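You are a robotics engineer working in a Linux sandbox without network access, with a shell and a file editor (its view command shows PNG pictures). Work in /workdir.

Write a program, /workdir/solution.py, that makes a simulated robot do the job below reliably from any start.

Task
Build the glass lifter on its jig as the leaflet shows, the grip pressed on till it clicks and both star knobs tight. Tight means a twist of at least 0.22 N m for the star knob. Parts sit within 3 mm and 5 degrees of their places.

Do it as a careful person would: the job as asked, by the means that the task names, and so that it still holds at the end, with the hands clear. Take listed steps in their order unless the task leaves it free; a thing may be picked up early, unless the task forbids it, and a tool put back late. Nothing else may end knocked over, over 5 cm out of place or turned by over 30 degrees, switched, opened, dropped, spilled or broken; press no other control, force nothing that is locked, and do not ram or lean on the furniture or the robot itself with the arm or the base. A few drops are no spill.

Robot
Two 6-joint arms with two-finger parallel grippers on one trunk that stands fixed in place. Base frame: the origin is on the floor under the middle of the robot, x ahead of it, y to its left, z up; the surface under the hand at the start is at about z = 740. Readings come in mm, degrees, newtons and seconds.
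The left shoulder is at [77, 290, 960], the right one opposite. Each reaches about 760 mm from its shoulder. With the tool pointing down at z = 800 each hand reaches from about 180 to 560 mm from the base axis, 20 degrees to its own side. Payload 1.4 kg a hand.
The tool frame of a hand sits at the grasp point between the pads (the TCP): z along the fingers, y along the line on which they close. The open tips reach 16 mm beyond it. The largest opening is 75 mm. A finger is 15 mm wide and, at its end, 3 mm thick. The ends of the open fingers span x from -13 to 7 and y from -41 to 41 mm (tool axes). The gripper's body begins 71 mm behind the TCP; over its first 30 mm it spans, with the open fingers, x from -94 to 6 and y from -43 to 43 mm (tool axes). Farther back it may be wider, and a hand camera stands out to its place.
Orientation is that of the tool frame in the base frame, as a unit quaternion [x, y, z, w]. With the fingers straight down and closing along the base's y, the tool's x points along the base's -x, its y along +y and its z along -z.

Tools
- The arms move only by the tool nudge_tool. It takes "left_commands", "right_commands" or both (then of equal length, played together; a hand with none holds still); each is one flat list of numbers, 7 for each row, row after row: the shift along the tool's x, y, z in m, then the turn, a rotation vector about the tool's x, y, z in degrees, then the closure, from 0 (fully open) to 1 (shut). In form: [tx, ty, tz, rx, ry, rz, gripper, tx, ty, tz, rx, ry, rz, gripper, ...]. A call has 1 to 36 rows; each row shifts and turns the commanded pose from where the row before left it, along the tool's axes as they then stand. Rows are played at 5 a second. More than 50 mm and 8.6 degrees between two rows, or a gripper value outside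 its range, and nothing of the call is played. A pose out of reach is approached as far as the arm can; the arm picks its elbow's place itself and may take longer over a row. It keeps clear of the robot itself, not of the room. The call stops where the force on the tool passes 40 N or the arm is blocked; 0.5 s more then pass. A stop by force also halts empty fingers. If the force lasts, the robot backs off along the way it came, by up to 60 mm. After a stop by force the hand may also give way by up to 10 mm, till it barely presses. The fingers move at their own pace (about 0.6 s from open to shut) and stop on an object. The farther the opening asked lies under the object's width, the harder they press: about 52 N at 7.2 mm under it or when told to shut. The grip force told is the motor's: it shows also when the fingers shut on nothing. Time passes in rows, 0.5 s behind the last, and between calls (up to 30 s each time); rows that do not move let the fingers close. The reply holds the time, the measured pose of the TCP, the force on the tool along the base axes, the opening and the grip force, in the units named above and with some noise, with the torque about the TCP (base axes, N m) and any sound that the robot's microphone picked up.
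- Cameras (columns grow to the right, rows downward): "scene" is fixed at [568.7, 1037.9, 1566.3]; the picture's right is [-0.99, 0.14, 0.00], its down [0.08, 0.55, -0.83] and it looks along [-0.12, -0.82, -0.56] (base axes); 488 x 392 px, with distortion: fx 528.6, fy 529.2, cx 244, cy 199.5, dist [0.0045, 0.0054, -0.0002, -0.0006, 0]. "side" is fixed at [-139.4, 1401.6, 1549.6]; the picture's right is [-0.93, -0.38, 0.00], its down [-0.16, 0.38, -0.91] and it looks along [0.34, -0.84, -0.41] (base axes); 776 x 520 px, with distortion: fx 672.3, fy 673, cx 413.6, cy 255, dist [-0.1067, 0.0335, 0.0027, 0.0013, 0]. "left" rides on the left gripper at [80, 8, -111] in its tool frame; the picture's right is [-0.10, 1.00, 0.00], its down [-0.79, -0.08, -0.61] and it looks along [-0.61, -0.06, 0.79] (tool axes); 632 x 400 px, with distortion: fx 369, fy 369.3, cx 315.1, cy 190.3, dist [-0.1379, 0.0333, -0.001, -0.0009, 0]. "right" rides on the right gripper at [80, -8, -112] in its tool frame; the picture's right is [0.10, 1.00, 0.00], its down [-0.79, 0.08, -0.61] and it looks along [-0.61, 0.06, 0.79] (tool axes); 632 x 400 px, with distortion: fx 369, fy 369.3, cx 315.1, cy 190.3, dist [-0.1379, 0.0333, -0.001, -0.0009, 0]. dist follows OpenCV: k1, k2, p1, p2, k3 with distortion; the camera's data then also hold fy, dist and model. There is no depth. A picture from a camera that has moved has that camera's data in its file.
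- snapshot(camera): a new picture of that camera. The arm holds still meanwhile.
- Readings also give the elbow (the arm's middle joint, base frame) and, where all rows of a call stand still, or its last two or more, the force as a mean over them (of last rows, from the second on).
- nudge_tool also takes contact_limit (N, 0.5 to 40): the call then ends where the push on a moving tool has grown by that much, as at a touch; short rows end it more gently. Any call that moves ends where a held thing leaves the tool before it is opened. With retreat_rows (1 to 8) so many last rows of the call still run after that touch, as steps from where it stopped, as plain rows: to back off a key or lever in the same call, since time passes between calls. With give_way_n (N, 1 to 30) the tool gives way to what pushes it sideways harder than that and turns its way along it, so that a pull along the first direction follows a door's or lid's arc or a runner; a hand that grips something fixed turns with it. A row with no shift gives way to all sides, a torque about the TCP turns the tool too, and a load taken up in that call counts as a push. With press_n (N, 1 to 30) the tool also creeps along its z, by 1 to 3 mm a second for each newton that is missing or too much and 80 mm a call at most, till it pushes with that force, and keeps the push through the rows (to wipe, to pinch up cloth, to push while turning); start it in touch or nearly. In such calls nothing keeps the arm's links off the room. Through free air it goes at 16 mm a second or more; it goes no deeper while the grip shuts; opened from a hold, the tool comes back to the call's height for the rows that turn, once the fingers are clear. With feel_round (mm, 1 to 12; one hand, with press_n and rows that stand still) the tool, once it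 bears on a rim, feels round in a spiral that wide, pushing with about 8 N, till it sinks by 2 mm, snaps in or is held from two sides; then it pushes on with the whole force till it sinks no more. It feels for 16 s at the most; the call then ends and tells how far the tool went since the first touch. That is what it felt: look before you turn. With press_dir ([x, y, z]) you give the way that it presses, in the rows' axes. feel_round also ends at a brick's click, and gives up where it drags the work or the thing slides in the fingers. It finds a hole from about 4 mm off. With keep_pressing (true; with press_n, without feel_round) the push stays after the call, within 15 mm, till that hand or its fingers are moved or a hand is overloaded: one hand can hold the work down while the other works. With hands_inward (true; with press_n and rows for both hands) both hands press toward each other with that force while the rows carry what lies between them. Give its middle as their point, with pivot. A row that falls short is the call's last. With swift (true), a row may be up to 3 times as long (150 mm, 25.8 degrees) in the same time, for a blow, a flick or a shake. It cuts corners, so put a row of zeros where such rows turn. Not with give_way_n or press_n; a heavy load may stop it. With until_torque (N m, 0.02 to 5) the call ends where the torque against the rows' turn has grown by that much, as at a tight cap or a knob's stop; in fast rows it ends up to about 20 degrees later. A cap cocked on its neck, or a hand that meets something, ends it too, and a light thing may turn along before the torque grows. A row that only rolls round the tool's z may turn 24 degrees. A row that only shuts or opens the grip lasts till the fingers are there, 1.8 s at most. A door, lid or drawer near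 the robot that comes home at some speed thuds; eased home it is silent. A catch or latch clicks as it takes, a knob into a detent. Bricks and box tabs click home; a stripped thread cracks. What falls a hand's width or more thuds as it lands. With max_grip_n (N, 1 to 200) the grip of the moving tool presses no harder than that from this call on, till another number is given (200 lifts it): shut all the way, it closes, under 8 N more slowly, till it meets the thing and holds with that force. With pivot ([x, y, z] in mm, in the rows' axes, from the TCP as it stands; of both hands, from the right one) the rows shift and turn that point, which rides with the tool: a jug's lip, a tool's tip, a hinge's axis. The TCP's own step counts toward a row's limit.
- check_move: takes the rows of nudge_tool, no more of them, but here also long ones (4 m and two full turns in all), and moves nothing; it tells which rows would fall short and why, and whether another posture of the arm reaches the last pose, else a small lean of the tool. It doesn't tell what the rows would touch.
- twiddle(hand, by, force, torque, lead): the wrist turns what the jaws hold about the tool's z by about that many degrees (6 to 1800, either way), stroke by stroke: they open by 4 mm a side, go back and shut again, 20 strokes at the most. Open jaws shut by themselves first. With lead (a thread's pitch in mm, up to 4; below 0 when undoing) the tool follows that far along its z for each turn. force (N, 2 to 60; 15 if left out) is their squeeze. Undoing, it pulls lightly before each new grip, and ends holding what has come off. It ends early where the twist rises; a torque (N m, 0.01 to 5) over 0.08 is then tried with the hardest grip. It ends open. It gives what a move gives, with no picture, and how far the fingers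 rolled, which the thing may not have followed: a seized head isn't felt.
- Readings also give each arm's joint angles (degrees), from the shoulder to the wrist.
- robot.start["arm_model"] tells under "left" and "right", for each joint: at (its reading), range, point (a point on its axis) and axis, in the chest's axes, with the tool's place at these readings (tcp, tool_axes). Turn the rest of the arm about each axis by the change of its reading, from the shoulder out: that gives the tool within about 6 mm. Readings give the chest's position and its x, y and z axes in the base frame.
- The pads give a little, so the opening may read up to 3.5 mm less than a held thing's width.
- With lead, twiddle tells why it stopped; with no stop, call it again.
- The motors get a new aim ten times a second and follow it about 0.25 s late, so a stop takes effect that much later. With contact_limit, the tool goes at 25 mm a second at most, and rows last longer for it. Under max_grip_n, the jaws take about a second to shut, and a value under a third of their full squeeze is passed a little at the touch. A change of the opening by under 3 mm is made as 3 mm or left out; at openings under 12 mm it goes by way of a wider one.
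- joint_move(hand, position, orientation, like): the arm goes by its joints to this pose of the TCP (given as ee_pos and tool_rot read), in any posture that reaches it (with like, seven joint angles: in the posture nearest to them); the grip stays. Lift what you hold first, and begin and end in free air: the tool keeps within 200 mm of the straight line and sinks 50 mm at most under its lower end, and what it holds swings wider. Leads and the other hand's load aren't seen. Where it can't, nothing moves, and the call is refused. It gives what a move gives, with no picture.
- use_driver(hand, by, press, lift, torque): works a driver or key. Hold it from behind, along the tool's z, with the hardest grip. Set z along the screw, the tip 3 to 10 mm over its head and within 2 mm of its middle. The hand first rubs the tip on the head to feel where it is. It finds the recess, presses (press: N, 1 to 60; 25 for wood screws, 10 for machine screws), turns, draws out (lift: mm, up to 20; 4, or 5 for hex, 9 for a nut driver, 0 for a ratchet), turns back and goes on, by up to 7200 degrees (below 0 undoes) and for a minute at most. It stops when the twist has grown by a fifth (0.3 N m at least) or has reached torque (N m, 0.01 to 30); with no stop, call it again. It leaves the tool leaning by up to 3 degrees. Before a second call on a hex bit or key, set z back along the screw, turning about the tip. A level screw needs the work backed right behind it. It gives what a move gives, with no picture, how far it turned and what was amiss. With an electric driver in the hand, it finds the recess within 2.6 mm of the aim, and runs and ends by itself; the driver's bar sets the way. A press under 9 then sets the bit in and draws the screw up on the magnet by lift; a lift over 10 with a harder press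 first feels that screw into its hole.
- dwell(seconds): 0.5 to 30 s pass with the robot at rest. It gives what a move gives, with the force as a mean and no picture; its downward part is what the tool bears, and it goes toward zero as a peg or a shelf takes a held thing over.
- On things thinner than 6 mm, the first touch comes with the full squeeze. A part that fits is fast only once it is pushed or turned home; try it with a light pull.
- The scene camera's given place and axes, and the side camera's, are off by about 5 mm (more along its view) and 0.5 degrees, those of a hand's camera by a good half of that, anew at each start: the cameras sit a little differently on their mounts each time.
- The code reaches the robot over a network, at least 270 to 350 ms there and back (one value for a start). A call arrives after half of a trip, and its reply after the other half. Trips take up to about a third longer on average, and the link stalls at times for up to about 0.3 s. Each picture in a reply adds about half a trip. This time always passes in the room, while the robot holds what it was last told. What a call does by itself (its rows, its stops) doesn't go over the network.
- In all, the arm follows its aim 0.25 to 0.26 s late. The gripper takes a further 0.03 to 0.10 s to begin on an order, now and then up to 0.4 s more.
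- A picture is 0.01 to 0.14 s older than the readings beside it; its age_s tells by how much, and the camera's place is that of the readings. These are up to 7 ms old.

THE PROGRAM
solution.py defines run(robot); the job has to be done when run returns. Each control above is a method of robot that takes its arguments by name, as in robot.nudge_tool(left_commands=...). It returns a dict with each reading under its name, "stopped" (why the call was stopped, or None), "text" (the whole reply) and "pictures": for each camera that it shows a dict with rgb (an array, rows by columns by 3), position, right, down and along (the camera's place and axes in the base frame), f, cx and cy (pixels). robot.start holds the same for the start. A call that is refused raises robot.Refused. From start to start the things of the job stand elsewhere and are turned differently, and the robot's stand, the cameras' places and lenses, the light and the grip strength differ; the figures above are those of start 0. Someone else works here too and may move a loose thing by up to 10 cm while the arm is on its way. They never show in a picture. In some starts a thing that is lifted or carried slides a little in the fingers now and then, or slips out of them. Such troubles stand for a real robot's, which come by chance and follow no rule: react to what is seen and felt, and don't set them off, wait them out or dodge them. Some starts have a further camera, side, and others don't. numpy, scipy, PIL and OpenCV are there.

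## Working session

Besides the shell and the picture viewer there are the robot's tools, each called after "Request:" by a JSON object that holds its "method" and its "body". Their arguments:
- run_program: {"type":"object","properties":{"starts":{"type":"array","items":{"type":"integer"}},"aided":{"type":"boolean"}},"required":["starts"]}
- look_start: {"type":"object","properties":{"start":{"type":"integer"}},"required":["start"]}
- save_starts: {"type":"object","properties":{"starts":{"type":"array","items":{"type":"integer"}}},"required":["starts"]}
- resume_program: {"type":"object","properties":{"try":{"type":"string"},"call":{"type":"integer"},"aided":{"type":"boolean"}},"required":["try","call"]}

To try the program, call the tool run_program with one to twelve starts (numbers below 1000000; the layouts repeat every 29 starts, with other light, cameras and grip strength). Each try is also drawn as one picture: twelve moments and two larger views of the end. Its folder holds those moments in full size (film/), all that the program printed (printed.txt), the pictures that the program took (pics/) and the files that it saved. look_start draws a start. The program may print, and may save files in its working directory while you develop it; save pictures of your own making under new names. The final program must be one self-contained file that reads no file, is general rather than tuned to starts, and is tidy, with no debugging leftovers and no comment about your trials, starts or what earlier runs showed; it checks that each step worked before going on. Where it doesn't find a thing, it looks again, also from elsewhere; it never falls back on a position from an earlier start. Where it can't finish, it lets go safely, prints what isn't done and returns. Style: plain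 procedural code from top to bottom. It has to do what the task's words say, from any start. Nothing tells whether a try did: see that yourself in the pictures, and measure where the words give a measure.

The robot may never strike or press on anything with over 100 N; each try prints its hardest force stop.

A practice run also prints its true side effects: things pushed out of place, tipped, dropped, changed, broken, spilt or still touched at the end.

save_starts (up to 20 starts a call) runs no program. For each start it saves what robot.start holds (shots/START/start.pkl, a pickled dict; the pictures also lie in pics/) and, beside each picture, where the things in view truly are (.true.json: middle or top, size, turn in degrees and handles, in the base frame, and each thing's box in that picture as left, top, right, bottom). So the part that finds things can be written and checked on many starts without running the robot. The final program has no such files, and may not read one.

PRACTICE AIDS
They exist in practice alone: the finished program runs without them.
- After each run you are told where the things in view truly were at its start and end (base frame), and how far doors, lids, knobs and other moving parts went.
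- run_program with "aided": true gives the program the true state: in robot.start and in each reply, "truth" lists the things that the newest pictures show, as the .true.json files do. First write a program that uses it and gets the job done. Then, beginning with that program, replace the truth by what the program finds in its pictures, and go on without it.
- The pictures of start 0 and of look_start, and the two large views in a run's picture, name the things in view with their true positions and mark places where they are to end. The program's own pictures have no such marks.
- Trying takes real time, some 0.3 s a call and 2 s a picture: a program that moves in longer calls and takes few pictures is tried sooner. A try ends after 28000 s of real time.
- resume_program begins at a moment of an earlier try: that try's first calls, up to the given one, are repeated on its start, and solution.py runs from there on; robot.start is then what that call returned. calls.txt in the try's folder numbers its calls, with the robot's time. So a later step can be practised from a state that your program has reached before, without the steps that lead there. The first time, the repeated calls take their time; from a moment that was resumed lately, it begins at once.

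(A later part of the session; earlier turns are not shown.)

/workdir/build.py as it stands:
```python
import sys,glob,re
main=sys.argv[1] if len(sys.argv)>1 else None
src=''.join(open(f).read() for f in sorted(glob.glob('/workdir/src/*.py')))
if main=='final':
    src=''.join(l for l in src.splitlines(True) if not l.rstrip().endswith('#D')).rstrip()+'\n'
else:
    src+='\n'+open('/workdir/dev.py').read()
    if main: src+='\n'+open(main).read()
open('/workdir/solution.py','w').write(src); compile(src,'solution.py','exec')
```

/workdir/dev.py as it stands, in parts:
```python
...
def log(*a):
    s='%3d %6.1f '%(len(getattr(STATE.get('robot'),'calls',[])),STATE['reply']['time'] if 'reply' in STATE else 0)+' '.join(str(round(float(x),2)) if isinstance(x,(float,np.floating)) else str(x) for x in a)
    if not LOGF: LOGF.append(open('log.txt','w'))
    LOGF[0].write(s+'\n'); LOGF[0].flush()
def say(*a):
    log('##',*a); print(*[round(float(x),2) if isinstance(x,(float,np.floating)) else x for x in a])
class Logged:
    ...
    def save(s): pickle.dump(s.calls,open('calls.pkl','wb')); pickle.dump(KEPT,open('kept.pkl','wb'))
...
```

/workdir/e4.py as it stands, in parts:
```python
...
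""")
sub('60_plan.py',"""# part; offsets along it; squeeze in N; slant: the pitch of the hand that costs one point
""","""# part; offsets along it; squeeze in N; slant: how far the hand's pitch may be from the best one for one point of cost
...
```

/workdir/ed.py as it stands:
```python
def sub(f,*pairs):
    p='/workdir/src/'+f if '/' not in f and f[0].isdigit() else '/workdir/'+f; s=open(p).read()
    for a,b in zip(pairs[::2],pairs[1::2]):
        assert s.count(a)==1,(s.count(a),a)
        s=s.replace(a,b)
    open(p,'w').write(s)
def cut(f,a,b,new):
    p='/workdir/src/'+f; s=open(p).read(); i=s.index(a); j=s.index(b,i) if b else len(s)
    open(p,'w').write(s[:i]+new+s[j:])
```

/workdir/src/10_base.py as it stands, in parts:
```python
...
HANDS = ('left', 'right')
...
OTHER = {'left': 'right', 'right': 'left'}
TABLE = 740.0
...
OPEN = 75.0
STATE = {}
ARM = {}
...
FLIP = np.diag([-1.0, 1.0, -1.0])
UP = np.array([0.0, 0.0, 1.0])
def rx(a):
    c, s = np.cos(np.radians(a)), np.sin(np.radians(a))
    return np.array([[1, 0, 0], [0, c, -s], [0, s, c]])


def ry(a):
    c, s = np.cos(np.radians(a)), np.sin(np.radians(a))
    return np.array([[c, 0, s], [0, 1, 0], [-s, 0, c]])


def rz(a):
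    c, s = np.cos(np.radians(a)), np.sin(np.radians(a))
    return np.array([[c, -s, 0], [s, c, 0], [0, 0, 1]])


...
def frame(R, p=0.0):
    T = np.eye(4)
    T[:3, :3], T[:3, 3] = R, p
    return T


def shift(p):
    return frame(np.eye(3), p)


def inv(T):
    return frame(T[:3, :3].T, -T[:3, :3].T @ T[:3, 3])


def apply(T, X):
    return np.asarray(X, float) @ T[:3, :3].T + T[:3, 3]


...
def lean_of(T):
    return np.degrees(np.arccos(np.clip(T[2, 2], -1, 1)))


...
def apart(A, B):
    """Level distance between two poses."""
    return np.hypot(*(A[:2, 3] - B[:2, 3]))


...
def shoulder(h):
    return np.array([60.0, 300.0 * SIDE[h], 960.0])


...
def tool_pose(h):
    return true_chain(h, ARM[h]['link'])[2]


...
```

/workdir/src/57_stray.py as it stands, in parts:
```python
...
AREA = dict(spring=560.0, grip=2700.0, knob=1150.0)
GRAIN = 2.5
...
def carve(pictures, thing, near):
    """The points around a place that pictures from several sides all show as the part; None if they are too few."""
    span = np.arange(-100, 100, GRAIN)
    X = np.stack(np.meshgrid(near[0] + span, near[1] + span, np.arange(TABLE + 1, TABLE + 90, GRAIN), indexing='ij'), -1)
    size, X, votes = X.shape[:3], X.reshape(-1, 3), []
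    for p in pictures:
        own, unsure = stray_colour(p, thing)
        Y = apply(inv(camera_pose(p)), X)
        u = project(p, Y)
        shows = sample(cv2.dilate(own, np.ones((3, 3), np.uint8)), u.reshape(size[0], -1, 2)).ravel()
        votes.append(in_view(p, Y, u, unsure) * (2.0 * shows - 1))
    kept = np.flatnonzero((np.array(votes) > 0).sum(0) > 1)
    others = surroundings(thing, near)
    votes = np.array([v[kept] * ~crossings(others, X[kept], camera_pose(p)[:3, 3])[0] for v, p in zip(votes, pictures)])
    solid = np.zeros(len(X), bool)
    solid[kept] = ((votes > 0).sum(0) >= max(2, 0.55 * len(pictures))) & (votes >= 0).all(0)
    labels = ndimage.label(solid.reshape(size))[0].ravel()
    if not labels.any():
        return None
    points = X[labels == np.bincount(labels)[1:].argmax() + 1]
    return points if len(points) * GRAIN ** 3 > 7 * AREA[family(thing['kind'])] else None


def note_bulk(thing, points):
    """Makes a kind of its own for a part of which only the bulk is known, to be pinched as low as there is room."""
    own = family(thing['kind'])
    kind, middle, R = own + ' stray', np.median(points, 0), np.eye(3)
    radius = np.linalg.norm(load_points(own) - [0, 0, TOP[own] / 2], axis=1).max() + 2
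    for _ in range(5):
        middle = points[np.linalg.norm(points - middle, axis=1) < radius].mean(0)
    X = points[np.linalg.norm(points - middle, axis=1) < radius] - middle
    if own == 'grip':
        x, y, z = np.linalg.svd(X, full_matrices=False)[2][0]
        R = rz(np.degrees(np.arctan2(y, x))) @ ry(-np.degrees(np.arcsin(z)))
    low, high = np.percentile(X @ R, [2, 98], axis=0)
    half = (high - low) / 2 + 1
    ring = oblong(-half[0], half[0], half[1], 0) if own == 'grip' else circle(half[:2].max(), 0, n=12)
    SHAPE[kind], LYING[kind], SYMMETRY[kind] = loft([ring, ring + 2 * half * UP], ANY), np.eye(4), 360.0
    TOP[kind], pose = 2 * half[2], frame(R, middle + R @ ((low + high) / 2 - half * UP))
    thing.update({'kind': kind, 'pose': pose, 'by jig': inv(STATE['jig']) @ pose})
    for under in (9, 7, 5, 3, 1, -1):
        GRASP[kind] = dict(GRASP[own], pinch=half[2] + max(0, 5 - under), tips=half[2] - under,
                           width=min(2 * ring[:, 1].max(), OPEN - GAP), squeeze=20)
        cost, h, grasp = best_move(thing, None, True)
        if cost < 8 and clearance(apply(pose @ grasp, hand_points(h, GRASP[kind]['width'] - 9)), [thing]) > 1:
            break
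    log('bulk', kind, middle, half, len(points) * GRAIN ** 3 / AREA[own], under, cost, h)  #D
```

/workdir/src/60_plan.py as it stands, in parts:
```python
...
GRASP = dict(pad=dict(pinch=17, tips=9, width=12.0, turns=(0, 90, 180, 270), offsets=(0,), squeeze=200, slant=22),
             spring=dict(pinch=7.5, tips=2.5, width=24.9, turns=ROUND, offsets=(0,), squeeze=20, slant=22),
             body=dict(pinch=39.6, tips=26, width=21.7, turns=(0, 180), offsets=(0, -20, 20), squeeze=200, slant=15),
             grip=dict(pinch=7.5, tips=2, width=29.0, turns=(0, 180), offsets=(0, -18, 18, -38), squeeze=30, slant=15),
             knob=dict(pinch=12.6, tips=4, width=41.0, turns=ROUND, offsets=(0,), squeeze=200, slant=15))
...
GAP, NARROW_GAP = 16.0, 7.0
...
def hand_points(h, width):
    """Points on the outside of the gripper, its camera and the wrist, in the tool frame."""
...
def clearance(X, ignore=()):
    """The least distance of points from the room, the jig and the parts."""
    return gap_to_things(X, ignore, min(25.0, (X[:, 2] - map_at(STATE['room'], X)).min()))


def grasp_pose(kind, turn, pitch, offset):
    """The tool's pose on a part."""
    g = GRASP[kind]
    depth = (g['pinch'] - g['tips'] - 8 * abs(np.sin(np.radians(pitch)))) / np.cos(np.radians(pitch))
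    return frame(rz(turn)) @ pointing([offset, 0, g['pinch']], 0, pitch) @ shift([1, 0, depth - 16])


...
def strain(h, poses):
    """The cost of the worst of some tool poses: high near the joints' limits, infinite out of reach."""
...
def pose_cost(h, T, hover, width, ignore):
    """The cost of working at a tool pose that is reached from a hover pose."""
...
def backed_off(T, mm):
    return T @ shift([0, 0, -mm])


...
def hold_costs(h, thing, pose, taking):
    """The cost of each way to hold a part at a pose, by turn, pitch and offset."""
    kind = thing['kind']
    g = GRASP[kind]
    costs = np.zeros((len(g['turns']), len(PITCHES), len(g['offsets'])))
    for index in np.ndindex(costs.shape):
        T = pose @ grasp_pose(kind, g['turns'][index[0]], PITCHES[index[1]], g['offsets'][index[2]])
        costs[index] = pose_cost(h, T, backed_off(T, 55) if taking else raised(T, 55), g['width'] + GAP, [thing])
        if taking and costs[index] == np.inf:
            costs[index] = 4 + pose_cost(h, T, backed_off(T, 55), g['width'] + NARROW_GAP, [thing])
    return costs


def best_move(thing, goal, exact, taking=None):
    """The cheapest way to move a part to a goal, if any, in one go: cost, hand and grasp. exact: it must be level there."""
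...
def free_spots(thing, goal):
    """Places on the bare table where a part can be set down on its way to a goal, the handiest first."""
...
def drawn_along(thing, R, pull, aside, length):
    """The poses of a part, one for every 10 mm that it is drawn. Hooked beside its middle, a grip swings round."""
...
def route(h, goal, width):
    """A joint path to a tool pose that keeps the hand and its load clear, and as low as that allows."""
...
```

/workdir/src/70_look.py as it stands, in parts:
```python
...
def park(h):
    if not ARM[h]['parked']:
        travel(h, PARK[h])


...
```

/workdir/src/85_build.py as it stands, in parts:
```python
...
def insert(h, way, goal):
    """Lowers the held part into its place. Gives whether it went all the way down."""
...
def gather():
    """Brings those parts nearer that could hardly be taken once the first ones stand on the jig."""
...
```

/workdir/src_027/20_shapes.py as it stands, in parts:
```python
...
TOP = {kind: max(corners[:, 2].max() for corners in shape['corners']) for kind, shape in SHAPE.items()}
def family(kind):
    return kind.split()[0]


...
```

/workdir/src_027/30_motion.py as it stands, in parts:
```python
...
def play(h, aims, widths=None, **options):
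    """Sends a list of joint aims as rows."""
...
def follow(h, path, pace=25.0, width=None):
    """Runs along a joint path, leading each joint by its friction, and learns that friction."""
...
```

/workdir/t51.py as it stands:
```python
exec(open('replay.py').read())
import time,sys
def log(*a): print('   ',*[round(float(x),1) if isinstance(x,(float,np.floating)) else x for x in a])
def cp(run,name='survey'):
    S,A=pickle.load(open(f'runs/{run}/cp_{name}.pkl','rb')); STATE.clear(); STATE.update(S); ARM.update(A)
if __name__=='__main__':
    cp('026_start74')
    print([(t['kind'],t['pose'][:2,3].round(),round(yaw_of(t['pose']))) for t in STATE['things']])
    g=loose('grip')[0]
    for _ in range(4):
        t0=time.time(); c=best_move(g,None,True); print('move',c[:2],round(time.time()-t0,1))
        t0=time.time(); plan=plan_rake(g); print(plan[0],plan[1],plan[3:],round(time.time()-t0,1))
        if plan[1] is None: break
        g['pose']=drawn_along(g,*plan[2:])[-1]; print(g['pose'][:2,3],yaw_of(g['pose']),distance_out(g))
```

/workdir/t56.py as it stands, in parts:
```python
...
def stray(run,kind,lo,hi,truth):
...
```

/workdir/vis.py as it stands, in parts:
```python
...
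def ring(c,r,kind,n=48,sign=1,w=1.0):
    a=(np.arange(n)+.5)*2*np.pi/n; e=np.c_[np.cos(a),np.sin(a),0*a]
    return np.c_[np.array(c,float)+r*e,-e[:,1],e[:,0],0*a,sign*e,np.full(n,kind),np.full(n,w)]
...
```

```bash
cd /workdir && python - <<'E'
import sys; sys.path.insert(0,'/workdir')
from ed import *
sub('57_stray.py',"return points if len(points) * GRAIN ** 3 > 7 * AREA[family(thing['kind'])] else None","return points if 7 < len(points) * GRAIN ** 3 / AREA[family(thing['kind'])] < 100 else None",
"    half = (high - low) / 2 + 1\n","    half = np.minimum((high - low) / 2 + 1, (50, 17, 13) if own == 'grip' else radius)\n",
"""width=min(2 * ring[:, 1].max(), OPEN - GAP), squeeze=20)
        cost, h, grasp = best_move(thing, None, True)
        if cost < 8 and clearance(apply(pose @ grasp, hand_points(h, GRASP[kind]['width'] - 9)), [thing]) > 1:
            break
""","""width=2 * ring[:, 1].max(), squeeze=20)
        if best_move(thing, None, True)[0] < 8:
            break
""","under, cost, h)  #D","under, best_move(thing, None, True)[:2])  #D","None if they are too few.","None if that is no part's bulk.")
sub('60_plan.py',"""            costs[index] = 4 + pose_cost(h, T, backed_off(T, 55), g['width'] + NARROW_GAP, [thing])
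""","""            costs[index] = 4 + pose_cost(h, T, backed_off(T, 55), g['width'] + NARROW_GAP, [thing])
        if 'stray' in kind and costs[index] < np.inf and clearance(apply(T, hand_points(h, g['width'] - 9)), [thing]) < 1:
            costs[index] = np.inf
""")
E
cat > m_e.py <<'E'
DROPS={}
_travel=travel
def travel(h,goal,width=None):
    arm=ARM[h]; t=arm['held']
    if t and DROPS.get(t['kind']) and 'bound for' in t and apart(goal,t['bound for'])<90:
        s,tilt=DROPS[t['kind']].pop()
        park(OTHER[h]); arm['parked']=False
        if tilt:
            now=tool_pose(h)@arm['in hand']; place=free_spots(t,now)[0]; out=place-shoulder(h)[:2]; b=np.degrees(np.arctan2(out[1],out[0]))
            T=frame(rz(b)@ry(-tilt)@rz(s*150-100)@FLIP,[*place,TABLE+75])
            if strain(h,[T])<9: _travel(h,T)
        else:
            path=route(h,goal,arm['asked'])
            n=int(s*len(path))
            if n>1: follow(h,path[:n],16,arm['asked'])
        say('DROP',t['kind'],round(s,2),round(tilt),apply(inv(STATE['jig']),(tool_pose(h)@arm['in hand'])[:3,3]).round())
        arm['held']=None
        play(h,[arm['aim']]*4,[arm['hold width']+8]*4)
        arm['held']=t
        play(h,[arm['aim']]*7,[0]*7)
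    return _travel(h,goal,width)
def screw_down(knob): pass
_run=run
def run(robot):
    rng=np.random.default_rng(int(abs(sum(robot.start['left_ee_pos'])*10+sum(robot.start['right_force'])*1000)))
    for kind in ('spring','grip','knob'):
        DROPS[kind]=[(rng.uniform(0.7,0.97),0 if rng.random()<.7 else rng.uniform(45,65))]
    robot=Logged(robot)
    try: _run(robot); say('time',STATE['reply']['time'])
    except Exception: say(traceback.format_exc()[-700:])
    robot.save()
E
python build.py m_e.py; python t56.py | grep -v "^027"; cat > t57.py <<'E'
exec(open('t51.py').read().split("if __name__")[0])
def carry(h,t,g,stop=None,place=None): print('  carry',t['kind'],h,round(180-lean_of(g)),g[:3,3].round(),stop[:2,3]); t['pose']=stop
def rake(t,plan): print('  rake',t['kind'],plan[0],plan[3:]); t['pose']=drawn_along(t,*plan[2:])[-1]
for r in ('027_start103','026_start74','027_start87','027_start97','027_start98'):
    cp(r); STATE['room']=STATE['room']-3; print(r); t0=time.time(); gather(); print(round(time.time()-t0))
E
python t57.py
```

```text
    examined [446. 119. 757.] [[-0.3, 0.1, 1.0], [0.1, -0.7, 0.7], [0.2, 0.7, 0.7], [-0.6, -0.5, 0.6]] True
    bulk knob stray [441.9  118.94 758.42] [19.75 17.25 19.75] 38.817934782608695 9 (np.float64(0.5541223311143715), 'left')
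     0.5541223311143715 left (array([442., 122., 768.]), 8) 38.1540701384182 7.5
    left lay aside knob stray 7.999999999999981 [0.0, 0.0, 0.0]
    down [448. 316. 768.] 8
8.1
    rake -10.126171215700818
    examined [ 550. -120.  757.] [[-0.7, -0.0, 0.7], [-0.7, 0.3, 0.7], [-0.1, -0.7, 0.7], [-0.7, 0.2, 0.7]] True
    bulk grip stray [ 551.76 -152.7   804.96] [42.13 17.   13.  ] 40.07523148148148 -1 (inf, None)
     inf None None 34.0 4.8
    rake -14.242229043313763
    examined [ 428. -218.  757.] [[-0.3, -0.1, 1.0], [-0.1, 0.7, 0.7], [0.4, -0.6, 0.7], [-0.3, -0.7, 0.7]] True
    bulk spring stray [ 428.48 -222.28  768.61] [13.5  12.25 12.25] 22.293526785714285 9 (np.float64(0.0712103586994453), 'right')
     0.0712103586994453 right (array([ 427., -222.,  777.]), 0) 26.079997309804845 4.3
    right lay aside spring stray 0.0 [0.0, 0.0, 0.0]
    down [ 336. -285.  759.] 0
4.5
    rake -19.60186585780877
    examined [ 470. -235.  757.] [[-0.3, 0.0, 1.0], [0.2, -0.7, 0.7], [-0.1, 0.7, 0.7], [-0.5, -0.5, 0.7]] True
    bulk spring stray [ 464.29 -235.39  768.77] [13.5 11.  13.5] 30.106026785714285 9 (np.float64(0.18385118970375944), 'right')
     0.18385118970375944 right (array([ 464., -235.,  776.]), 0) 26.079997309804845 4.7
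    right lay aside spring stray 0.0 [0.0, 0.0, 0.0]
    down [ 449. -334.  760.] 0
5.0
    rake -13.597965646126791
    examined [ 507. -280.  757.] [[-0.2, -0.1, 1.0], [-0.1, 0.7, 0.7], [-0.1, -0.7, 0.7], [-0.7, 0.2, 0.7]] False
027_start103
4
026_start74
    gather grip 695.7 inf inf None
  rake grip -3.55674662607216 (array([-0.89,  0.45,  0.  ]), 0, np.float64(160.0))
5
027_start87
    gather grip 583.6 inf inf None
  rake grip -6.7825316015354 (array([-0.91,  0.41,  0.  ]), 0, np.float64(110.0))
6
027_start97
5
027_start98
4
```

```bash
cd /workdir && cat > t58.py <<'E'
exec(open("t56.py").read().split("stray('027_start95'")[0])
stray('027_start106','grip',205,220,(550,-120,800))
th=[t for t in STATE['things'] if 'stray' in t['kind']][0]; T=th['pose']; print(T[:3,:3].round(2),T[:3,3],STATE['jig'][:3,3])
g=GRASP[th['kind']]; g.update(tips=8,pinch=13)
for turn in (0,180):
  for pitch in (0,16,29,-20):
    G=T@grasp_pose(th['kind'],turn,pitch,0)
    print(turn,pitch,[round(strain(h,[G,backed_off(G,55)]),1) for h in HANDS],[round(clearance(apply(G,hand_points('right',w)),[th]),1) for w in (50,41,25)])
E
python t58.py
```

```text
027_start106 214 None [[598.0, -130.0, 757.0]] 1.0
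027_start106 216 None [[592.0, -179.0, 757.0]] 1.0
027_start106 218 None [[600.0, -145.0, 757.0]] 0.9
027_start106 220 None [[585.0, -90.0, 757.0]] 0.9
    examined [ 550. -120.  757.] [[-0.7, -0.0, 0.7], [-0.7, 0.3, 0.7], [-0.1, -0.7, 0.7], [-0.7, 0.2, 0.7]] True
    bulk grip stray [ 551.76 -152.7   804.96] [42.13 17.   13.  ] 40.07523148148148 -1 (inf, None)
     inf None None 34.0 4.7
    rake -14.242229043313763
[[-0.15 -0.98  0.09]
 [ 0.84 -0.18 -0.52]
 [ 0.52  0.    0.85]] [ 552.29 -141.36  793.73] [543.66 -78.43 752.  ]
0 0 [inf, inf] [np.float64(2.0), np.float64(-1.2), np.float64(-2.6)]
0 16 [inf, inf] [np.float64(2.7), np.float64(2.1), np.float64(1.1)]
0 29 [inf, inf] [np.float64(2.5), np.float64(1.9), np.float64(0.9)]
0 -20 [inf, inf] [np.float64(3.0), np.float64(-1.2), np.float64(-2.3)]
180 0 [inf, inf] [np.float64(2.1), np.float64(-1.1), np.float64(-2.7)]
180 16 [inf, inf] [np.float64(3.1), np.float64(-1.3), np.float64(-2.6)]
180 29 [inf, inf] [np.float64(3.0), np.float64(-1.4), np.float64(-2.5)]
180 -20 [inf, inf] [np.float64(2.7), np.float64(2.1), np.float64(1.1)]
```

```bash
cd /workdir && python - <<'E'
import sys; sys.path.insert(0,'/workdir')
from ed import *
cut('57_stray.py',"    TOP[kind], pose = 2 * half[2]",None,'''    TOP[kind], middle = 2 * half[2], middle + R @ (low + high) / 2
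    for roll, under in [*itertools.product((0, 15, -15, 28, -28) if own == 'grip' else (0,), (9, 6, 3, 0)), (0, 0)]:
        pose = frame(R @ rx(roll), middle) @ shift(-half * UP)
        thing.update({'kind': kind, 'pose': pose, 'by jig': inv(STATE['jig']) @ pose})
        GRASP[kind] = dict(GRASP[own], pinch=half[2] + max(0, 5 - under), tips=half[2] - under,
                           width=2 * ring[:, 1].max(), squeeze=20)
        if best_move(thing, None, True)[0] < 8:
            break
    log('bulk', kind, middle, half, len(points) * GRAIN ** 3 / AREA[own], roll, under, best_move(thing, None, True)[:2])  #D
''')
E
python build.py m_e.py; python t58.py | head -12 | grep -v "^027"
```

```text
    examined [ 550. -120.  757.] [[-0.7, -0.0, 0.7], [-0.7, 0.3, 0.7], [-0.1, -0.7, 0.7], [-0.7, 0.2, 0.7]] True
    bulk grip stray [ 553.52 -148.07  804.79] [42.13 17.   13.  ] 40.07523148148148 -15 9 (np.float64(3.5701894384340758), 'right')
     3.5701894384340758 right (array([ 546., -119.,  831.]), 35) 34.0 6.8
    right lay aside grip stray 0.0 [0.0, 0.0, 0.0]
    down [ 407. -362.  760.] 0
7.1
    rake -15.164262958108225
[[-0.15 -0.97 -0.16]
```

Request:
{"method": "run_program", "body": {"starts": [119,122,123,125,126,127,128,130,132,133,134,135]}}

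```text
start 119: the program ran to its end; ended at 2285 s after 750 calls; force stops 0; side effects: none; picture: runs/028_start119/film.png
truly, at the start (base frame, mm): suction pad middle [502.0, 418.0, 763.0], turned -77.0 degrees; coil spring middle [683.0, 354.0, 747.0], turned 147.0 degrees; suction pad middle [426.0, -229.0, 763.0], turned -11.0 degrees; coil spring middle [389.0, -360.0, 747.0], turned -43.0 degrees; lifter body middle [346.0, 10.0, 766.0], turned -87.0 degrees; handle grip middle [607.0, -237.0, 747.0], turned -97.0 degrees; star knob middle [591.0, 245.0, 749.0], turned 105.0 degrees; star knob middle [528.0, -410.0, 749.0], turned -164.0 degrees
truly, at the end (base frame, mm): suction pad middle [504.0, 147.0, 775.0], turned 90.0 degrees; coil spring middle [683.0, 354.0, 747.0], turned 147.0 degrees; suction pad middle [506.0, -107.0, 775.0], turned -90.0 degrees; coil spring middle [422.0, -323.0, 753.0], turned -91.0 degrees; lifter body middle [346.0, 10.0, 766.0], turned -87.0 degrees; handle grip middle [524.0, -253.0, 747.0], turned -81.0 degrees; star knob middle [591.0, 245.0, 749.0], turned 105.0 degrees; star knob middle [528.0, -410.0, 749.0], turned -164.0 degrees
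DROP spring 0.95 0 [-126.    8.   94.]
slipped spring 0.0 [ 397.12 -359.27  785.7 ] [ 500.99 -105.36  865.22]
found spring stray [ 425.85 -166.89  740.  ] 0.0
Not finished: a spring does not go into its place. Not mounted: spring, spring, body, grip, knob, knob.
time 2285.1

start 122: the program ran to its end; ended at 935 s after 375 calls; force stops 0; side effects: none; picture: runs/028_start122/film.png
truly, at the start (base frame, mm): suction pad middle [566.0, 168.0, 763.0], turned -37.0 degrees; coil spring middle [263.0, 99.0, 747.0], turned 37.0 degrees; suction pad middle [319.0, -504.0, 763.0], turned 2.0 degrees; coil spring middle [539.0, -130.0, 747.0], turned -93.0 degrees; lifter body middle [312.0, -196.0, 766.0], turned -96.0 degrees; handle grip middle [484.0, -583.0, 747.0], turned 70.0 degrees; star knob middle [481.0, 334.0, 749.0], turned -171.0 degrees; star knob middle [455.0, -364.0, 749.0], turned 92.0 degrees; leaflet middle [718.0, -222.0, 873.0], turned -99.0 degrees
truly, at the end (base frame, mm): suction pad middle [454.0, -3.0, 775.0], turned 89.0 degrees; coil spring middle [452.0, -9.0, 766.0], turned 19.0 degrees; suction pad middle [455.0, -255.0, 775.0], turned -90.0 degrees; coil spring middle [453.0, -248.0, 766.0], turned -107.0 degrees; lifter body middle [454.0, -129.0, 785.0], turned -90.0 degrees; handle grip middle [454.0, -129.0, 805.0], turned 90.0 degrees; star knob middle [454.0, -9.0, 801.0], turned 149.0 degrees; star knob middle [455.0, -248.0, 801.0], turned 55.0 degrees
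DROP spring 0.72 0 [121.  63.  81.]
slipped spring 0.0 [255.04  44.39 788.81] [398.65  -3.17 853.94]
found spring [370.14  -5.18 740.1 ] 0.11
DROP grip 0.95 47 [-328.   47.   51.]
slipped grip 0.0 [ 493.9  -579.61  782.84] [ 401.81 -450.78  814.21]
found grip stray [ 426.57 -461.19  740.42] 1.25
DROP knob 0.77 0 [-152.   -5.   58.]
slipped knob 0.0 [ 467.56 -361.33  789.53] [ 467.7  -277.75  830.06]
found knob [ 467.58 -411.22  740.23] 0.07
The glass lifter is built: the grip has clicked and both knobs are tight.
time 934.9

start 123: the program ran to its end; ended at 1502 s after 598 calls; force stops 0; side effects: none; picture: runs/028_start123/film.png
truly, at the start (base frame, mm): suction pad middle [437.0, 325.0, 763.0], turned 6.0 degrees; coil spring middle [665.0, 51.0, 747.0], turned 130.0 degrees; suction pad middle [529.0, -378.0, 763.0], turned 130.0 degrees; coil spring middle [427.0, -219.0, 747.0], turned 101.0 degrees; lifter body middle [401.0, -17.0, 766.0], turned -89.0 degrees; handle grip middle [654.0, -379.0, 747.0], turned -89.0 degrees; star knob middle [568.0, 313.0, 749.0], turned 83.0 degrees; star knob middle [362.0, -307.0, 749.0], turned -65.0 degrees
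truly, at the end (base frame, mm): suction pad middle [555.0, 47.0, 775.0], turned 90.0 degrees; coil spring middle [554.0, 41.0, 766.0], turned 104.0 degrees; suction pad middle [554.0, -206.0, 775.0], turned -90.0 degrees; coil spring middle [553.0, -201.0, 766.0], turned 98.0 degrees; lifter body middle [554.0, -80.0, 785.0], turned -90.0 degrees; handle grip middle [554.0, -80.0, 805.0], turned 90.0 degrees; star knob middle [555.0, 41.0, 801.0], turned 45.0 degrees; star knob middle [554.0, -200.0, 801.0], turned 75.0 degrees
DROP spring 0.77 64 [-157.  110.   56.]
slipped spring 0.0 [ 433.09 -211.85  788.86] [ 434.97 -232.94  816.1 ]
found spring [ 461.31 -230.37  739.99] 0.39
DROP grip 0.8 0 [-40.  38.  74.]
slipped grip 0.0 [ 539.3  -354.24  786.26] [ 529.21 -130.52  848.7 ]
found grip flipped [ 469.51 -142.88  740.01] 1.2
DROP knob 0.94 0 [-135.    3.   71.]
slipped knob 0.0 [ 378.74 -299.05  797.77] [ 557.9  -204.63  848.34]
found knob flipped [ 516.26 -299.18  739.78] 0.7
The glass lifter is built: the grip has clicked and both knobs are tight.
time 1502.0

start 125: the program ran to its end; ended at 1025 s after 406 calls; force stops 0; side effects: none; picture: runs/028_start125/film.png
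truly, at the start (base frame, mm): suction pad middle [558.0, 255.0, 763.0], turned -26.0 degrees; coil spring middle [389.0, 149.0, 747.0], turned 81.0 degrees; suction pad middle [264.0, -448.0, 763.0], turned -58.0 degrees; coil spring middle [413.0, -381.0, 747.0], turned -139.0 degrees; lifter body middle [270.0, -148.0, 766.0], turned -91.0 degrees; handle grip middle [473.0, -313.0, 747.0], turned -100.0 degrees; star knob middle [338.0, 234.0, 749.0], turned -109.0 degrees; star knob middle [505.0, -439.0, 749.0], turned -92.0 degrees; leaflet middle [611.0, -129.0, 873.0], turned -91.0 degrees
truly, at the end (base frame, mm): suction pad middle [405.0, 45.0, 775.0], turned 91.0 degrees; coil spring middle [405.0, 40.0, 766.0], turned 76.0 degrees; suction pad middle [407.0, -208.0, 775.0], turned -93.0 degrees; coil spring middle [406.0, -201.0, 766.0], turned 164.0 degrees; lifter body middle [407.0, -81.0, 785.0], turned -90.0 degrees; handle grip middle [407.0, -81.0, 805.0], turned 90.0 degrees; star knob middle [405.0, 39.0, 801.0], turned -130.0 degrees; star knob middle [407.0, -201.0, 801.0], turned -116.0 degrees
DROP spring 0.73 53 [253. -45.  51.]
slipped spring 0.0 [386.37 152.35 789.38] [427.74 185.57 814.96]
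found spring [456.04 182.25 739.87] 0.27
slipped spring 0.0 [ 321.21 -379.51  786.7 ] [ 388.75 -235.61  848.71]
found spring tipped [ 380.57 -299.39  739.62] 0.13
DROP grip 0.89 0 [ -4.   9. 111.]
slipped grip 0.0 [ 476.64 -304.11  786.08] [394.84 -77.89 882.34]
found grip stray [317.59 -69.43 742.49] 9.16
slipped grip stray 0.0 [304.71 -88.24 765.02] [ 439.59 -292.22  820.11]
found grip [ 280.26 -190.43  739.39] 0.31
DROP knob 0.95 49 [285. -54.  48.]
slipped knob 0.0 [327.84 238.11 786.2 ] [435.13 215.48 812.69]
found knob [472.12 220.28 739.97] 0.09
slipped knob 39.4 [ 405.08 -195.28  844.21] [ 405.08 -195.28  844.21]
awry [ 1.12  0.08  8.29 -0.27 -1.93 -1.31] 0.8
The glass lifter is built: the grip has clicked and both knobs are tight.
time 1024.6

start 126: the program ran to its end; ended at 1327 s after 400 calls; force stops 0; side effects: none; picture: runs/028_start126/film.png
truly, at the start (base frame, mm): suction pad middle [320.0, 242.0, 763.0], turned -34.0 degrees; coil spring middle [566.0, 73.0, 747.0], turned 112.0 degrees; suction pad middle [325.0, -383.0, 763.0], turned 154.0 degrees; coil spring middle [337.0, -282.0, 747.0], turned -72.0 degrees; lifter body middle [310.0, -54.0, 766.0], turned -95.0 degrees; handle grip middle [641.0, -349.0, 747.0], turned -41.0 degrees; star knob middle [456.0, 171.0, 749.0], turned -86.0 degrees; star knob middle [434.0, -537.0, 749.0], turned 147.0 degrees
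truly, at the end (base frame, mm): suction pad middle [455.0, 48.0, 775.0], turned 90.0 degrees; coil spring middle [566.0, 73.0, 747.0], turned 112.0 degrees; suction pad middle [455.0, -205.0, 775.0], turned -91.0 degrees; coil spring middle [436.0, -215.0, 766.0], turned -72.0 degrees; lifter body middle [299.0, -58.0, 766.0], turned -95.0 degrees; handle grip middle [641.0, -349.0, 747.0], turned -41.0 degrees; star knob middle [456.0, 171.0, 749.0], turned -86.0 degrees; star knob middle [434.0, -537.0, 749.0], turned 147.0 degrees
DROP spring 0.82 0 [-134.   18.   89.]
slipped spring 0.0 [ 336.17 -284.91  792.62] [ 430.7  -218.45  859.67]
found spring stray [ 314.98 -116.87  740.  ] 0.0
carry failed: a spring cannot be found
Not finished: a spring cannot be found. Not mounted: spring, spring, body, grip, knob, knob.
time 1326.8

start 127: the program ran to its end; ended at 1250 s after 414 calls; force stops 0; side effects: none; picture: runs/028_start127/film.png
truly, at the start (base frame, mm): suction pad middle [378.0, 249.0, 763.0], turned 175.0 degrees; coil spring middle [532.0, 191.0, 747.0], turned -163.0 degrees; suction pad middle [321.0, -450.0, 763.0], turned -142.0 degrees; coil spring middle [659.0, -401.0, 747.0], turned -169.0 degrees; lifter body middle [367.0, -80.0, 766.0], turned -90.0 degrees; handle grip middle [575.0, -348.0, 747.0], turned -123.0 degrees; star knob middle [630.0, 322.0, 749.0], turned -10.0 degrees; star knob middle [456.0, -427.0, 749.0], turned -140.0 degrees
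truly, at the end (base frame, mm): suction pad middle [505.0, 48.0, 775.0], turned 91.0 degrees; coil spring middle [505.0, 42.0, 766.0], turned -59.0 degrees; suction pad middle [505.0, -205.0, 775.0], turned -90.0 degrees; coil spring middle [506.0, -198.0, 766.0], turned -144.0 degrees; lifter body middle [505.0, -79.0, 785.0], turned -90.0 degrees; handle grip middle [505.0, -79.0, 805.0], turned -90.0 degrees; star knob middle [630.0, 322.0, 749.0], turned -10.0 degrees; star knob middle [495.0, -301.0, 749.0], turned 138.0 degrees
DROP spring 0.71 0 [162.  -6.  82.]
slipped spring 0.0 [513.85 203.88 785.1 ] [496.07  94.32 853.9 ]
found spring stray [496.41 100.61 752.5 ] 0.0
DROP grip 0.88 59 [ 36. 135.  44.]
slipped grip 0.0 [ 575.3  -336.02  786.79] [348.98 -45.74 808.64]
found grip [379.29 -40.87 739.96] 0.77
DROP knob 0.77 0 [-179.    2.   61.]
slipped knob 0.0 [ 455.9  -414.89  793.22] [ 499.09 -245.98  835.56]
found knob flipped [ 495.69 -285.65  739.83] 0.5
Not finished: a knob does not go into its place. Not mounted: knob, knob.
time 1249.4

start 128: the program ran to its end; ended at 2607 s after 954 calls; force stops 0; side effects: none; picture: runs/028_start128/film.png
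truly, at the start (base frame, mm): suction pad middle [341.0, 263.0, 763.0], turned -172.0 degrees; coil spring middle [429.0, 193.0, 747.0], turned -74.0 degrees; suction pad middle [295.0, -366.0, 763.0], turned 178.0 degrees; coil spring middle [402.0, -357.0, 747.0], turned 7.0 degrees; lifter body middle [296.0, 8.0, 766.0], turned 111.0 degrees; handle grip middle [540.0, -460.0, 747.0], turned 9.0 degrees; star knob middle [571.0, 358.0, 749.0], turned 138.0 degrees; star knob middle [616.0, -234.0, 749.0], turned -6.0 degrees; leaflet middle [697.0, 23.0, 873.0], turned -91.0 degrees
truly, at the end (base frame, mm): suction pad middle [455.0, 47.0, 775.0], turned 90.0 degrees; coil spring middle [453.0, 40.0, 766.0], turned 83.0 degrees; suction pad middle [454.0, -206.0, 775.0], turned -90.0 degrees; coil spring middle [453.0, -200.0, 766.0], turned 76.0 degrees; lifter body middle [454.0, -80.0, 785.0], turned 90.0 degrees; handle grip middle [454.0, -80.0, 805.0], turned -90.0 degrees; star knob middle [444.0, 338.0, 760.0], turned 1.0 degrees; star knob middle [616.0, -234.0, 749.0], turned -6.0 degrees
slipped pad 6.4 [ 296.77 -372.21  793.41] [ 444.67 -219.17  813.53]
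awry [  0.56   0.18  27.36   0.61 -11.67   0.56] 0.77
DROP spring 0.94 46 [266.  10.  51.]
slipped spring 0.0 [425.89 185.54 784.63] [429.56 184.1  816.01]
found spring [418.49 130.12 740.01] 0.1
DROP grip 0.93 0 [-22. -11.  78.]
slipped grip 0.0 [ 528.64 -466.72  782.62] [ 461.82 -111.28  850.68]
found grip stray [523.33 -95.65 746.95] 19.17
slipped grip flipped 0.0 [ 403.65 -386.86  760.71] [ 405.74 -388.11  789.41]
found grip flipped [ 452.49 -379.22  739.98] 0.82
slipped grip flipped 0.0 [ 404.7  -387.86  761.26] [ 364.24 -361.33  944.58]
found grip stray [ 458.82 -405.11  744.25] 1.12
DROP knob 0.84 0 [177.  -8.  56.]
slipped knob 0.0 [571.   347.86 780.26] [462.84  91.29 828.49]
found knob stray [417.13 165.38 742.5 ] 0.0
slipped knob stray 10.8 [445.96 314.62 768.48] [445.6  314.43 796.02]
awry [-1.8  -0.29  0.23 -0.49 -1.45 -0.09] 0.12
Not finished: a knob does not go into its place. Not mounted: knob, knob.
time 2606.9

start 130: the program ran to its end; ended at 1180 s after 454 calls; force stops 0; side effects: none; picture: runs/028_start130/film.png
truly, at the start (base frame, mm): suction pad middle [433.0, 220.0, 763.0], turned 138.0 degrees; coil spring middle [324.0, 110.0, 747.0], turned 113.0 degrees; suction pad middle [366.0, -343.0, 763.0], turned -100.0 degrees; coil spring middle [589.0, -376.0, 747.0], turned -100.0 degrees; lifter body middle [367.0, -98.0, 766.0], turned -95.0 degrees; handle grip middle [687.0, -516.0, 747.0], turned 127.0 degrees; star knob middle [670.0, 296.0, 749.0], turned -125.0 degrees; star knob middle [509.0, -480.0, 749.0], turned 96.0 degrees; leaflet middle [753.0, -122.0, 873.0], turned -97.0 degrees
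truly, at the end (base frame, mm): suction pad middle [504.0, -4.0, 775.0], turned 89.0 degrees; coil spring middle [502.0, -10.0, 766.0], turned 77.0 degrees; suction pad middle [506.0, -257.0, 775.0], turned -90.0 degrees; coil spring middle [504.0, -251.0, 766.0], turned -83.0 degrees; lifter body middle [504.0, -130.0, 785.0], turned -90.0 degrees; handle grip middle [504.0, -130.0, 805.0], turned -89.0 degrees; star knob middle [504.0, -10.0, 801.0], turned 170.0 degrees; star knob middle [506.0, -251.0, 801.0], turned -109.0 degrees
DROP spring 0.96 0 [123.   9. 101.]
slipped spring 0.6 [314.78 120.26 792.55] [487.8    4.5  873.45]
found spring stray [416.58  44.69 740.  ] 0.0
DROP grip 0.84 0 [-58.   9. 109.]
slipped grip 0.0 [ 404.   -410.02  789.8 ] [ 493.01 -177.41  879.85]
found grip flipped [ 404.18 -121.74  739.8 ] 0.74
DROP knob 0.74 0 [-184.    3.   55.]
slipped knob 0.0 [ 511.08 -470.02  786.78] [ 499.02 -303.2   826.5 ]
found knob flipped [ 494.61 -357.99  739.76] 0.39
The glass lifter is built: the grip has clicked and both knobs are tight.
time 1180.1

start 132: the program ran to its end; ended at 979 s after 336 calls; force stops 0; side effects: none; picture: runs/028_start132/film.png
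truly, at the start (base frame, mm): suction pad middle [417.0, 344.0, 763.0], turned 179.0 degrees; coil spring middle [495.0, 192.0, 747.0], turned 9.0 degrees; suction pad middle [429.0, -367.0, 763.0], turned 90.0 degrees; coil spring middle [352.0, -458.0, 747.0], turned 18.0 degrees; lifter body middle [350.0, -121.0, 766.0], turned -92.0 degrees; handle grip middle [771.0, -379.0, 747.0], turned 27.0 degrees; star knob middle [648.0, 263.0, 749.0], turned 79.0 degrees; star knob middle [676.0, -485.0, 749.0], turned -123.0 degrees
truly, at the end (base frame, mm): suction pad middle [505.0, 46.0, 775.0], turned 90.0 degrees; coil spring middle [506.0, 39.0, 766.0], turned 72.0 degrees; suction pad middle [504.0, -206.0, 775.0], turned -90.0 degrees; coil spring middle [502.0, -199.0, 766.0], turned 123.0 degrees; lifter body middle [505.0, -80.0, 785.0], turned -90.0 degrees; handle grip middle [771.0, -379.0, 747.0], turned 27.0 degrees; star knob middle [648.0, 263.0, 749.0], turned 79.0 degrees; star knob middle [676.0, -485.0, 749.0], turned -123.0 degrees
DROP spring 0.71 0 [-214.   25.   80.]
slipped spring 0.0 [ 334.39 -455.35  785.96] [ 455.91 -290.3   850.57]
found spring [ 455.08 -287.57  740.24] 0.26
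Not finished: a grip does not go into its place. Not mounted: grip, knob, knob.
time 978.7

start 133: the program ran to its end; ended at 1689 s after 599 calls; force stops 2, the hardest at 40 N; side effects: none; picture: runs/028_start133/film.png
truly, at the start (base frame, mm): suction pad middle [381.0, 363.0, 763.0], turned 79.0 degrees; coil spring middle [619.0, 278.0, 747.0], turned -170.0 degrees; suction pad middle [462.0, -421.0, 763.0], turned 40.0 degrees; coil spring middle [441.0, -219.0, 747.0], turned -41.0 degrees; lifter body middle [354.0, 30.0, 766.0], turned -82.0 degrees; handle grip middle [654.0, -359.0, 747.0], turned -76.0 degrees; star knob middle [692.0, 310.0, 749.0], turned -150.0 degrees; star knob middle [536.0, -245.0, 749.0], turned -44.0 degrees; leaflet middle [750.0, -21.0, 873.0], turned -89.0 degrees
truly, at the end (base frame, mm): suction pad middle [504.0, 146.0, 775.0], turned 89.0 degrees; coil spring middle [503.0, 139.0, 766.0], turned -167.0 degrees; suction pad middle [503.0, -108.0, 775.0], turned -88.0 degrees; coil spring middle [503.0, -102.0, 766.0], turned 129.0 degrees; lifter body middle [503.0, 19.0, 785.0], turned -90.0 degrees; handle grip middle [503.0, 19.0, 805.0], turned 90.0 degrees; star knob middle [504.0, 139.0, 801.0], turned -92.0 degrees; star knob middle [503.0, -101.0, 801.0], turned -49.0 degrees
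DROP spring 0.73 0 [-149.   22.   83.]
slipped spring 0.9 [ 450.98 -209.42  788.13] [ 483.52 -120.29  859.69]
found spring stray [ 481.52 -120.37  757.5 ] 0.0
slipped grip 0.0 [ 550.27 -351.43  760.9 ] [ 549.74 -351.38  788.03]
found grip [ 555.7  -377.46  739.38] 0.32
DROP grip 0.88 0 [-39.  -7. 112.]
slipped grip 0.0 [ 546.28 -351.78  785.6 ] [509.29 -37.75 881.85]
found grip stray [548.16  -7.92 751.57] 3.2
slipped grip stray 0.0 [557.37 -23.34 776.76] [ 523.65 -193.71  821.67]
found grip flipped [ 610.79 -134.9   739.98] 0.13
slipped grip flipped 0.0 [ 598.13 -174.01  760.86] [ 548.73 -179.36  879.36]
found grip stray [ 578.66 -184.92  744.93] 11.81
DROP knob 0.93 0 [-128.   -1.   68.]
slipped knob 0.0 [ 539.05 -237.51  788.45] [ 505.48 -103.07  841.79]
found knob [ 536.01 -225.09  739.83] 0.26
The glass lifter is built: the grip has clicked and both knobs are tight.
time 1688.5

start 134: the program ran to its end; ended at 1069 s after 431 calls; force stops 0; side effects: none; picture: runs/028_start134/film.png
truly, at the start (base frame, mm): suction pad middle [407.0, 160.0, 763.0], turned -129.0 degrees; coil spring middle [623.0, 201.0, 747.0], turned 59.0 degrees; suction pad middle [379.0, -426.0, 763.0], turned -137.0 degrees; coil spring middle [609.0, -183.0, 747.0], turned 169.0 degrees; lifter body middle [364.0, -146.0, 766.0], turned -96.0 degrees; handle grip middle [703.0, -460.0, 747.0], turned 57.0 degrees; star knob middle [479.0, 328.0, 749.0], turned 145.0 degrees; star knob middle [543.0, -498.0, 749.0], turned 18.0 degrees; leaflet middle [753.0, -126.0, 873.0], turned -92.0 degrees
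truly, at the end (base frame, mm): suction pad middle [505.0, -2.0, 775.0], turned 90.0 degrees; coil spring middle [504.0, -8.0, 766.0], turned -34.0 degrees; suction pad middle [505.0, -256.0, 775.0], turned -90.0 degrees; coil spring middle [503.0, -250.0, 766.0], turned 155.0 degrees; lifter body middle [505.0, -129.0, 785.0], turned -90.0 degrees; handle grip middle [505.0, -129.0, 805.0], turned 90.0 degrees; star knob middle [505.0, -9.0, 801.0], turned 135.0 degrees; star knob middle [505.0, -250.0, 801.0], turned 39.0 degrees
slipped pad 6.3 [401.15 168.19 769.01] [400.22 169.38 794.78]
awry [11.29 -0.21 22.91 -0.31  0.03 -0.53] 0.98
DROP spring 0.83 0 [147. -11.  87.]
slipped spring 0.0 [604.14 214.21 782.33] [507.28  33.18 859.54]
found spring stray [509.87  32.31 757.5 ] 0.0
DROP grip 0.87 60 [-294.   58.   49.]
slipped grip 0.0 [ 573.25 -393.64  784.68] [ 434.57 -409.89  811.5 ]
found grip [ 446.29 -448.42  739.75] 0.09
DROP knob 0.87 0 [169. -17.  68.]
slipped knob 0.0 [464.16 336.44 791.42] [510.86  54.41 841.31]
found knob [537.93 100.92 740.02] 0.14
The glass lifter is built: the grip has clicked and both knobs are tight.
time 1069.3

start 135: the program ran to its end; ended at 1112 s after 426 calls; force stops 0; side effects: none; picture: runs/028_start135/film.png
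truly, at the start (base frame, mm): suction pad middle [454.0, 238.0, 763.0], turned 11.0 degrees; coil spring middle [556.0, 159.0, 747.0], turned -68.0 degrees; suction pad middle [500.0, -378.0, 763.0], turned -92.0 degrees; coil spring middle [359.0, -399.0, 747.0], turned -9.0 degrees; lifter body middle [387.0, -62.0, 766.0], turned -88.0 degrees; handle grip middle [448.0, -509.0, 747.0], turned -61.0 degrees; star knob middle [601.0, 291.0, 749.0], turned 163.0 degrees; star knob middle [657.0, -129.0, 749.0], turned 16.0 degrees
truly, at the end (base frame, mm): suction pad middle [554.0, 46.0, 775.0], turned 90.0 degrees; coil spring middle [554.0, 40.0, 766.0], turned -68.0 degrees; suction pad middle [554.0, -207.0, 775.0], turned -90.0 degrees; coil spring middle [554.0, -202.0, 766.0], turned -64.0 degrees; lifter body middle [554.0, -81.0, 785.0], turned 90.0 degrees; handle grip middle [554.0, -81.0, 805.0], turned -90.0 degrees; star knob middle [554.0, 40.0, 801.0], turned 17.0 degrees; star knob middle [554.0, -201.0, 801.0], turned -111.0 degrees
DROP spring 0.97 0 [-122.   10.   96.]
slipped spring 0.0 [ 354.85 -394.77  788.66] [ 534.02 -196.7   866.22]
found spring [ 399.09 -239.22  739.87] 0.23
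DROP grip 0.79 0 [-84.  -4. 101.]
slipped grip 0.0 [ 434.21 -501.    787.02] [ 546.41 -156.78  871.73]
found grip stray [ 545.69 -160.41  796.75] 14.6
DROP knob 0.95 0 [129.   0.  67.]
slipped knob 0.0 [578.68 296.28 783.42] [536.36  56.53 840.55]
found knob flipped [536.46 148.51 739.79] 0.45
The glass lifter is built: the grip has clicked and both knobs are tight.
time 1111.5
```

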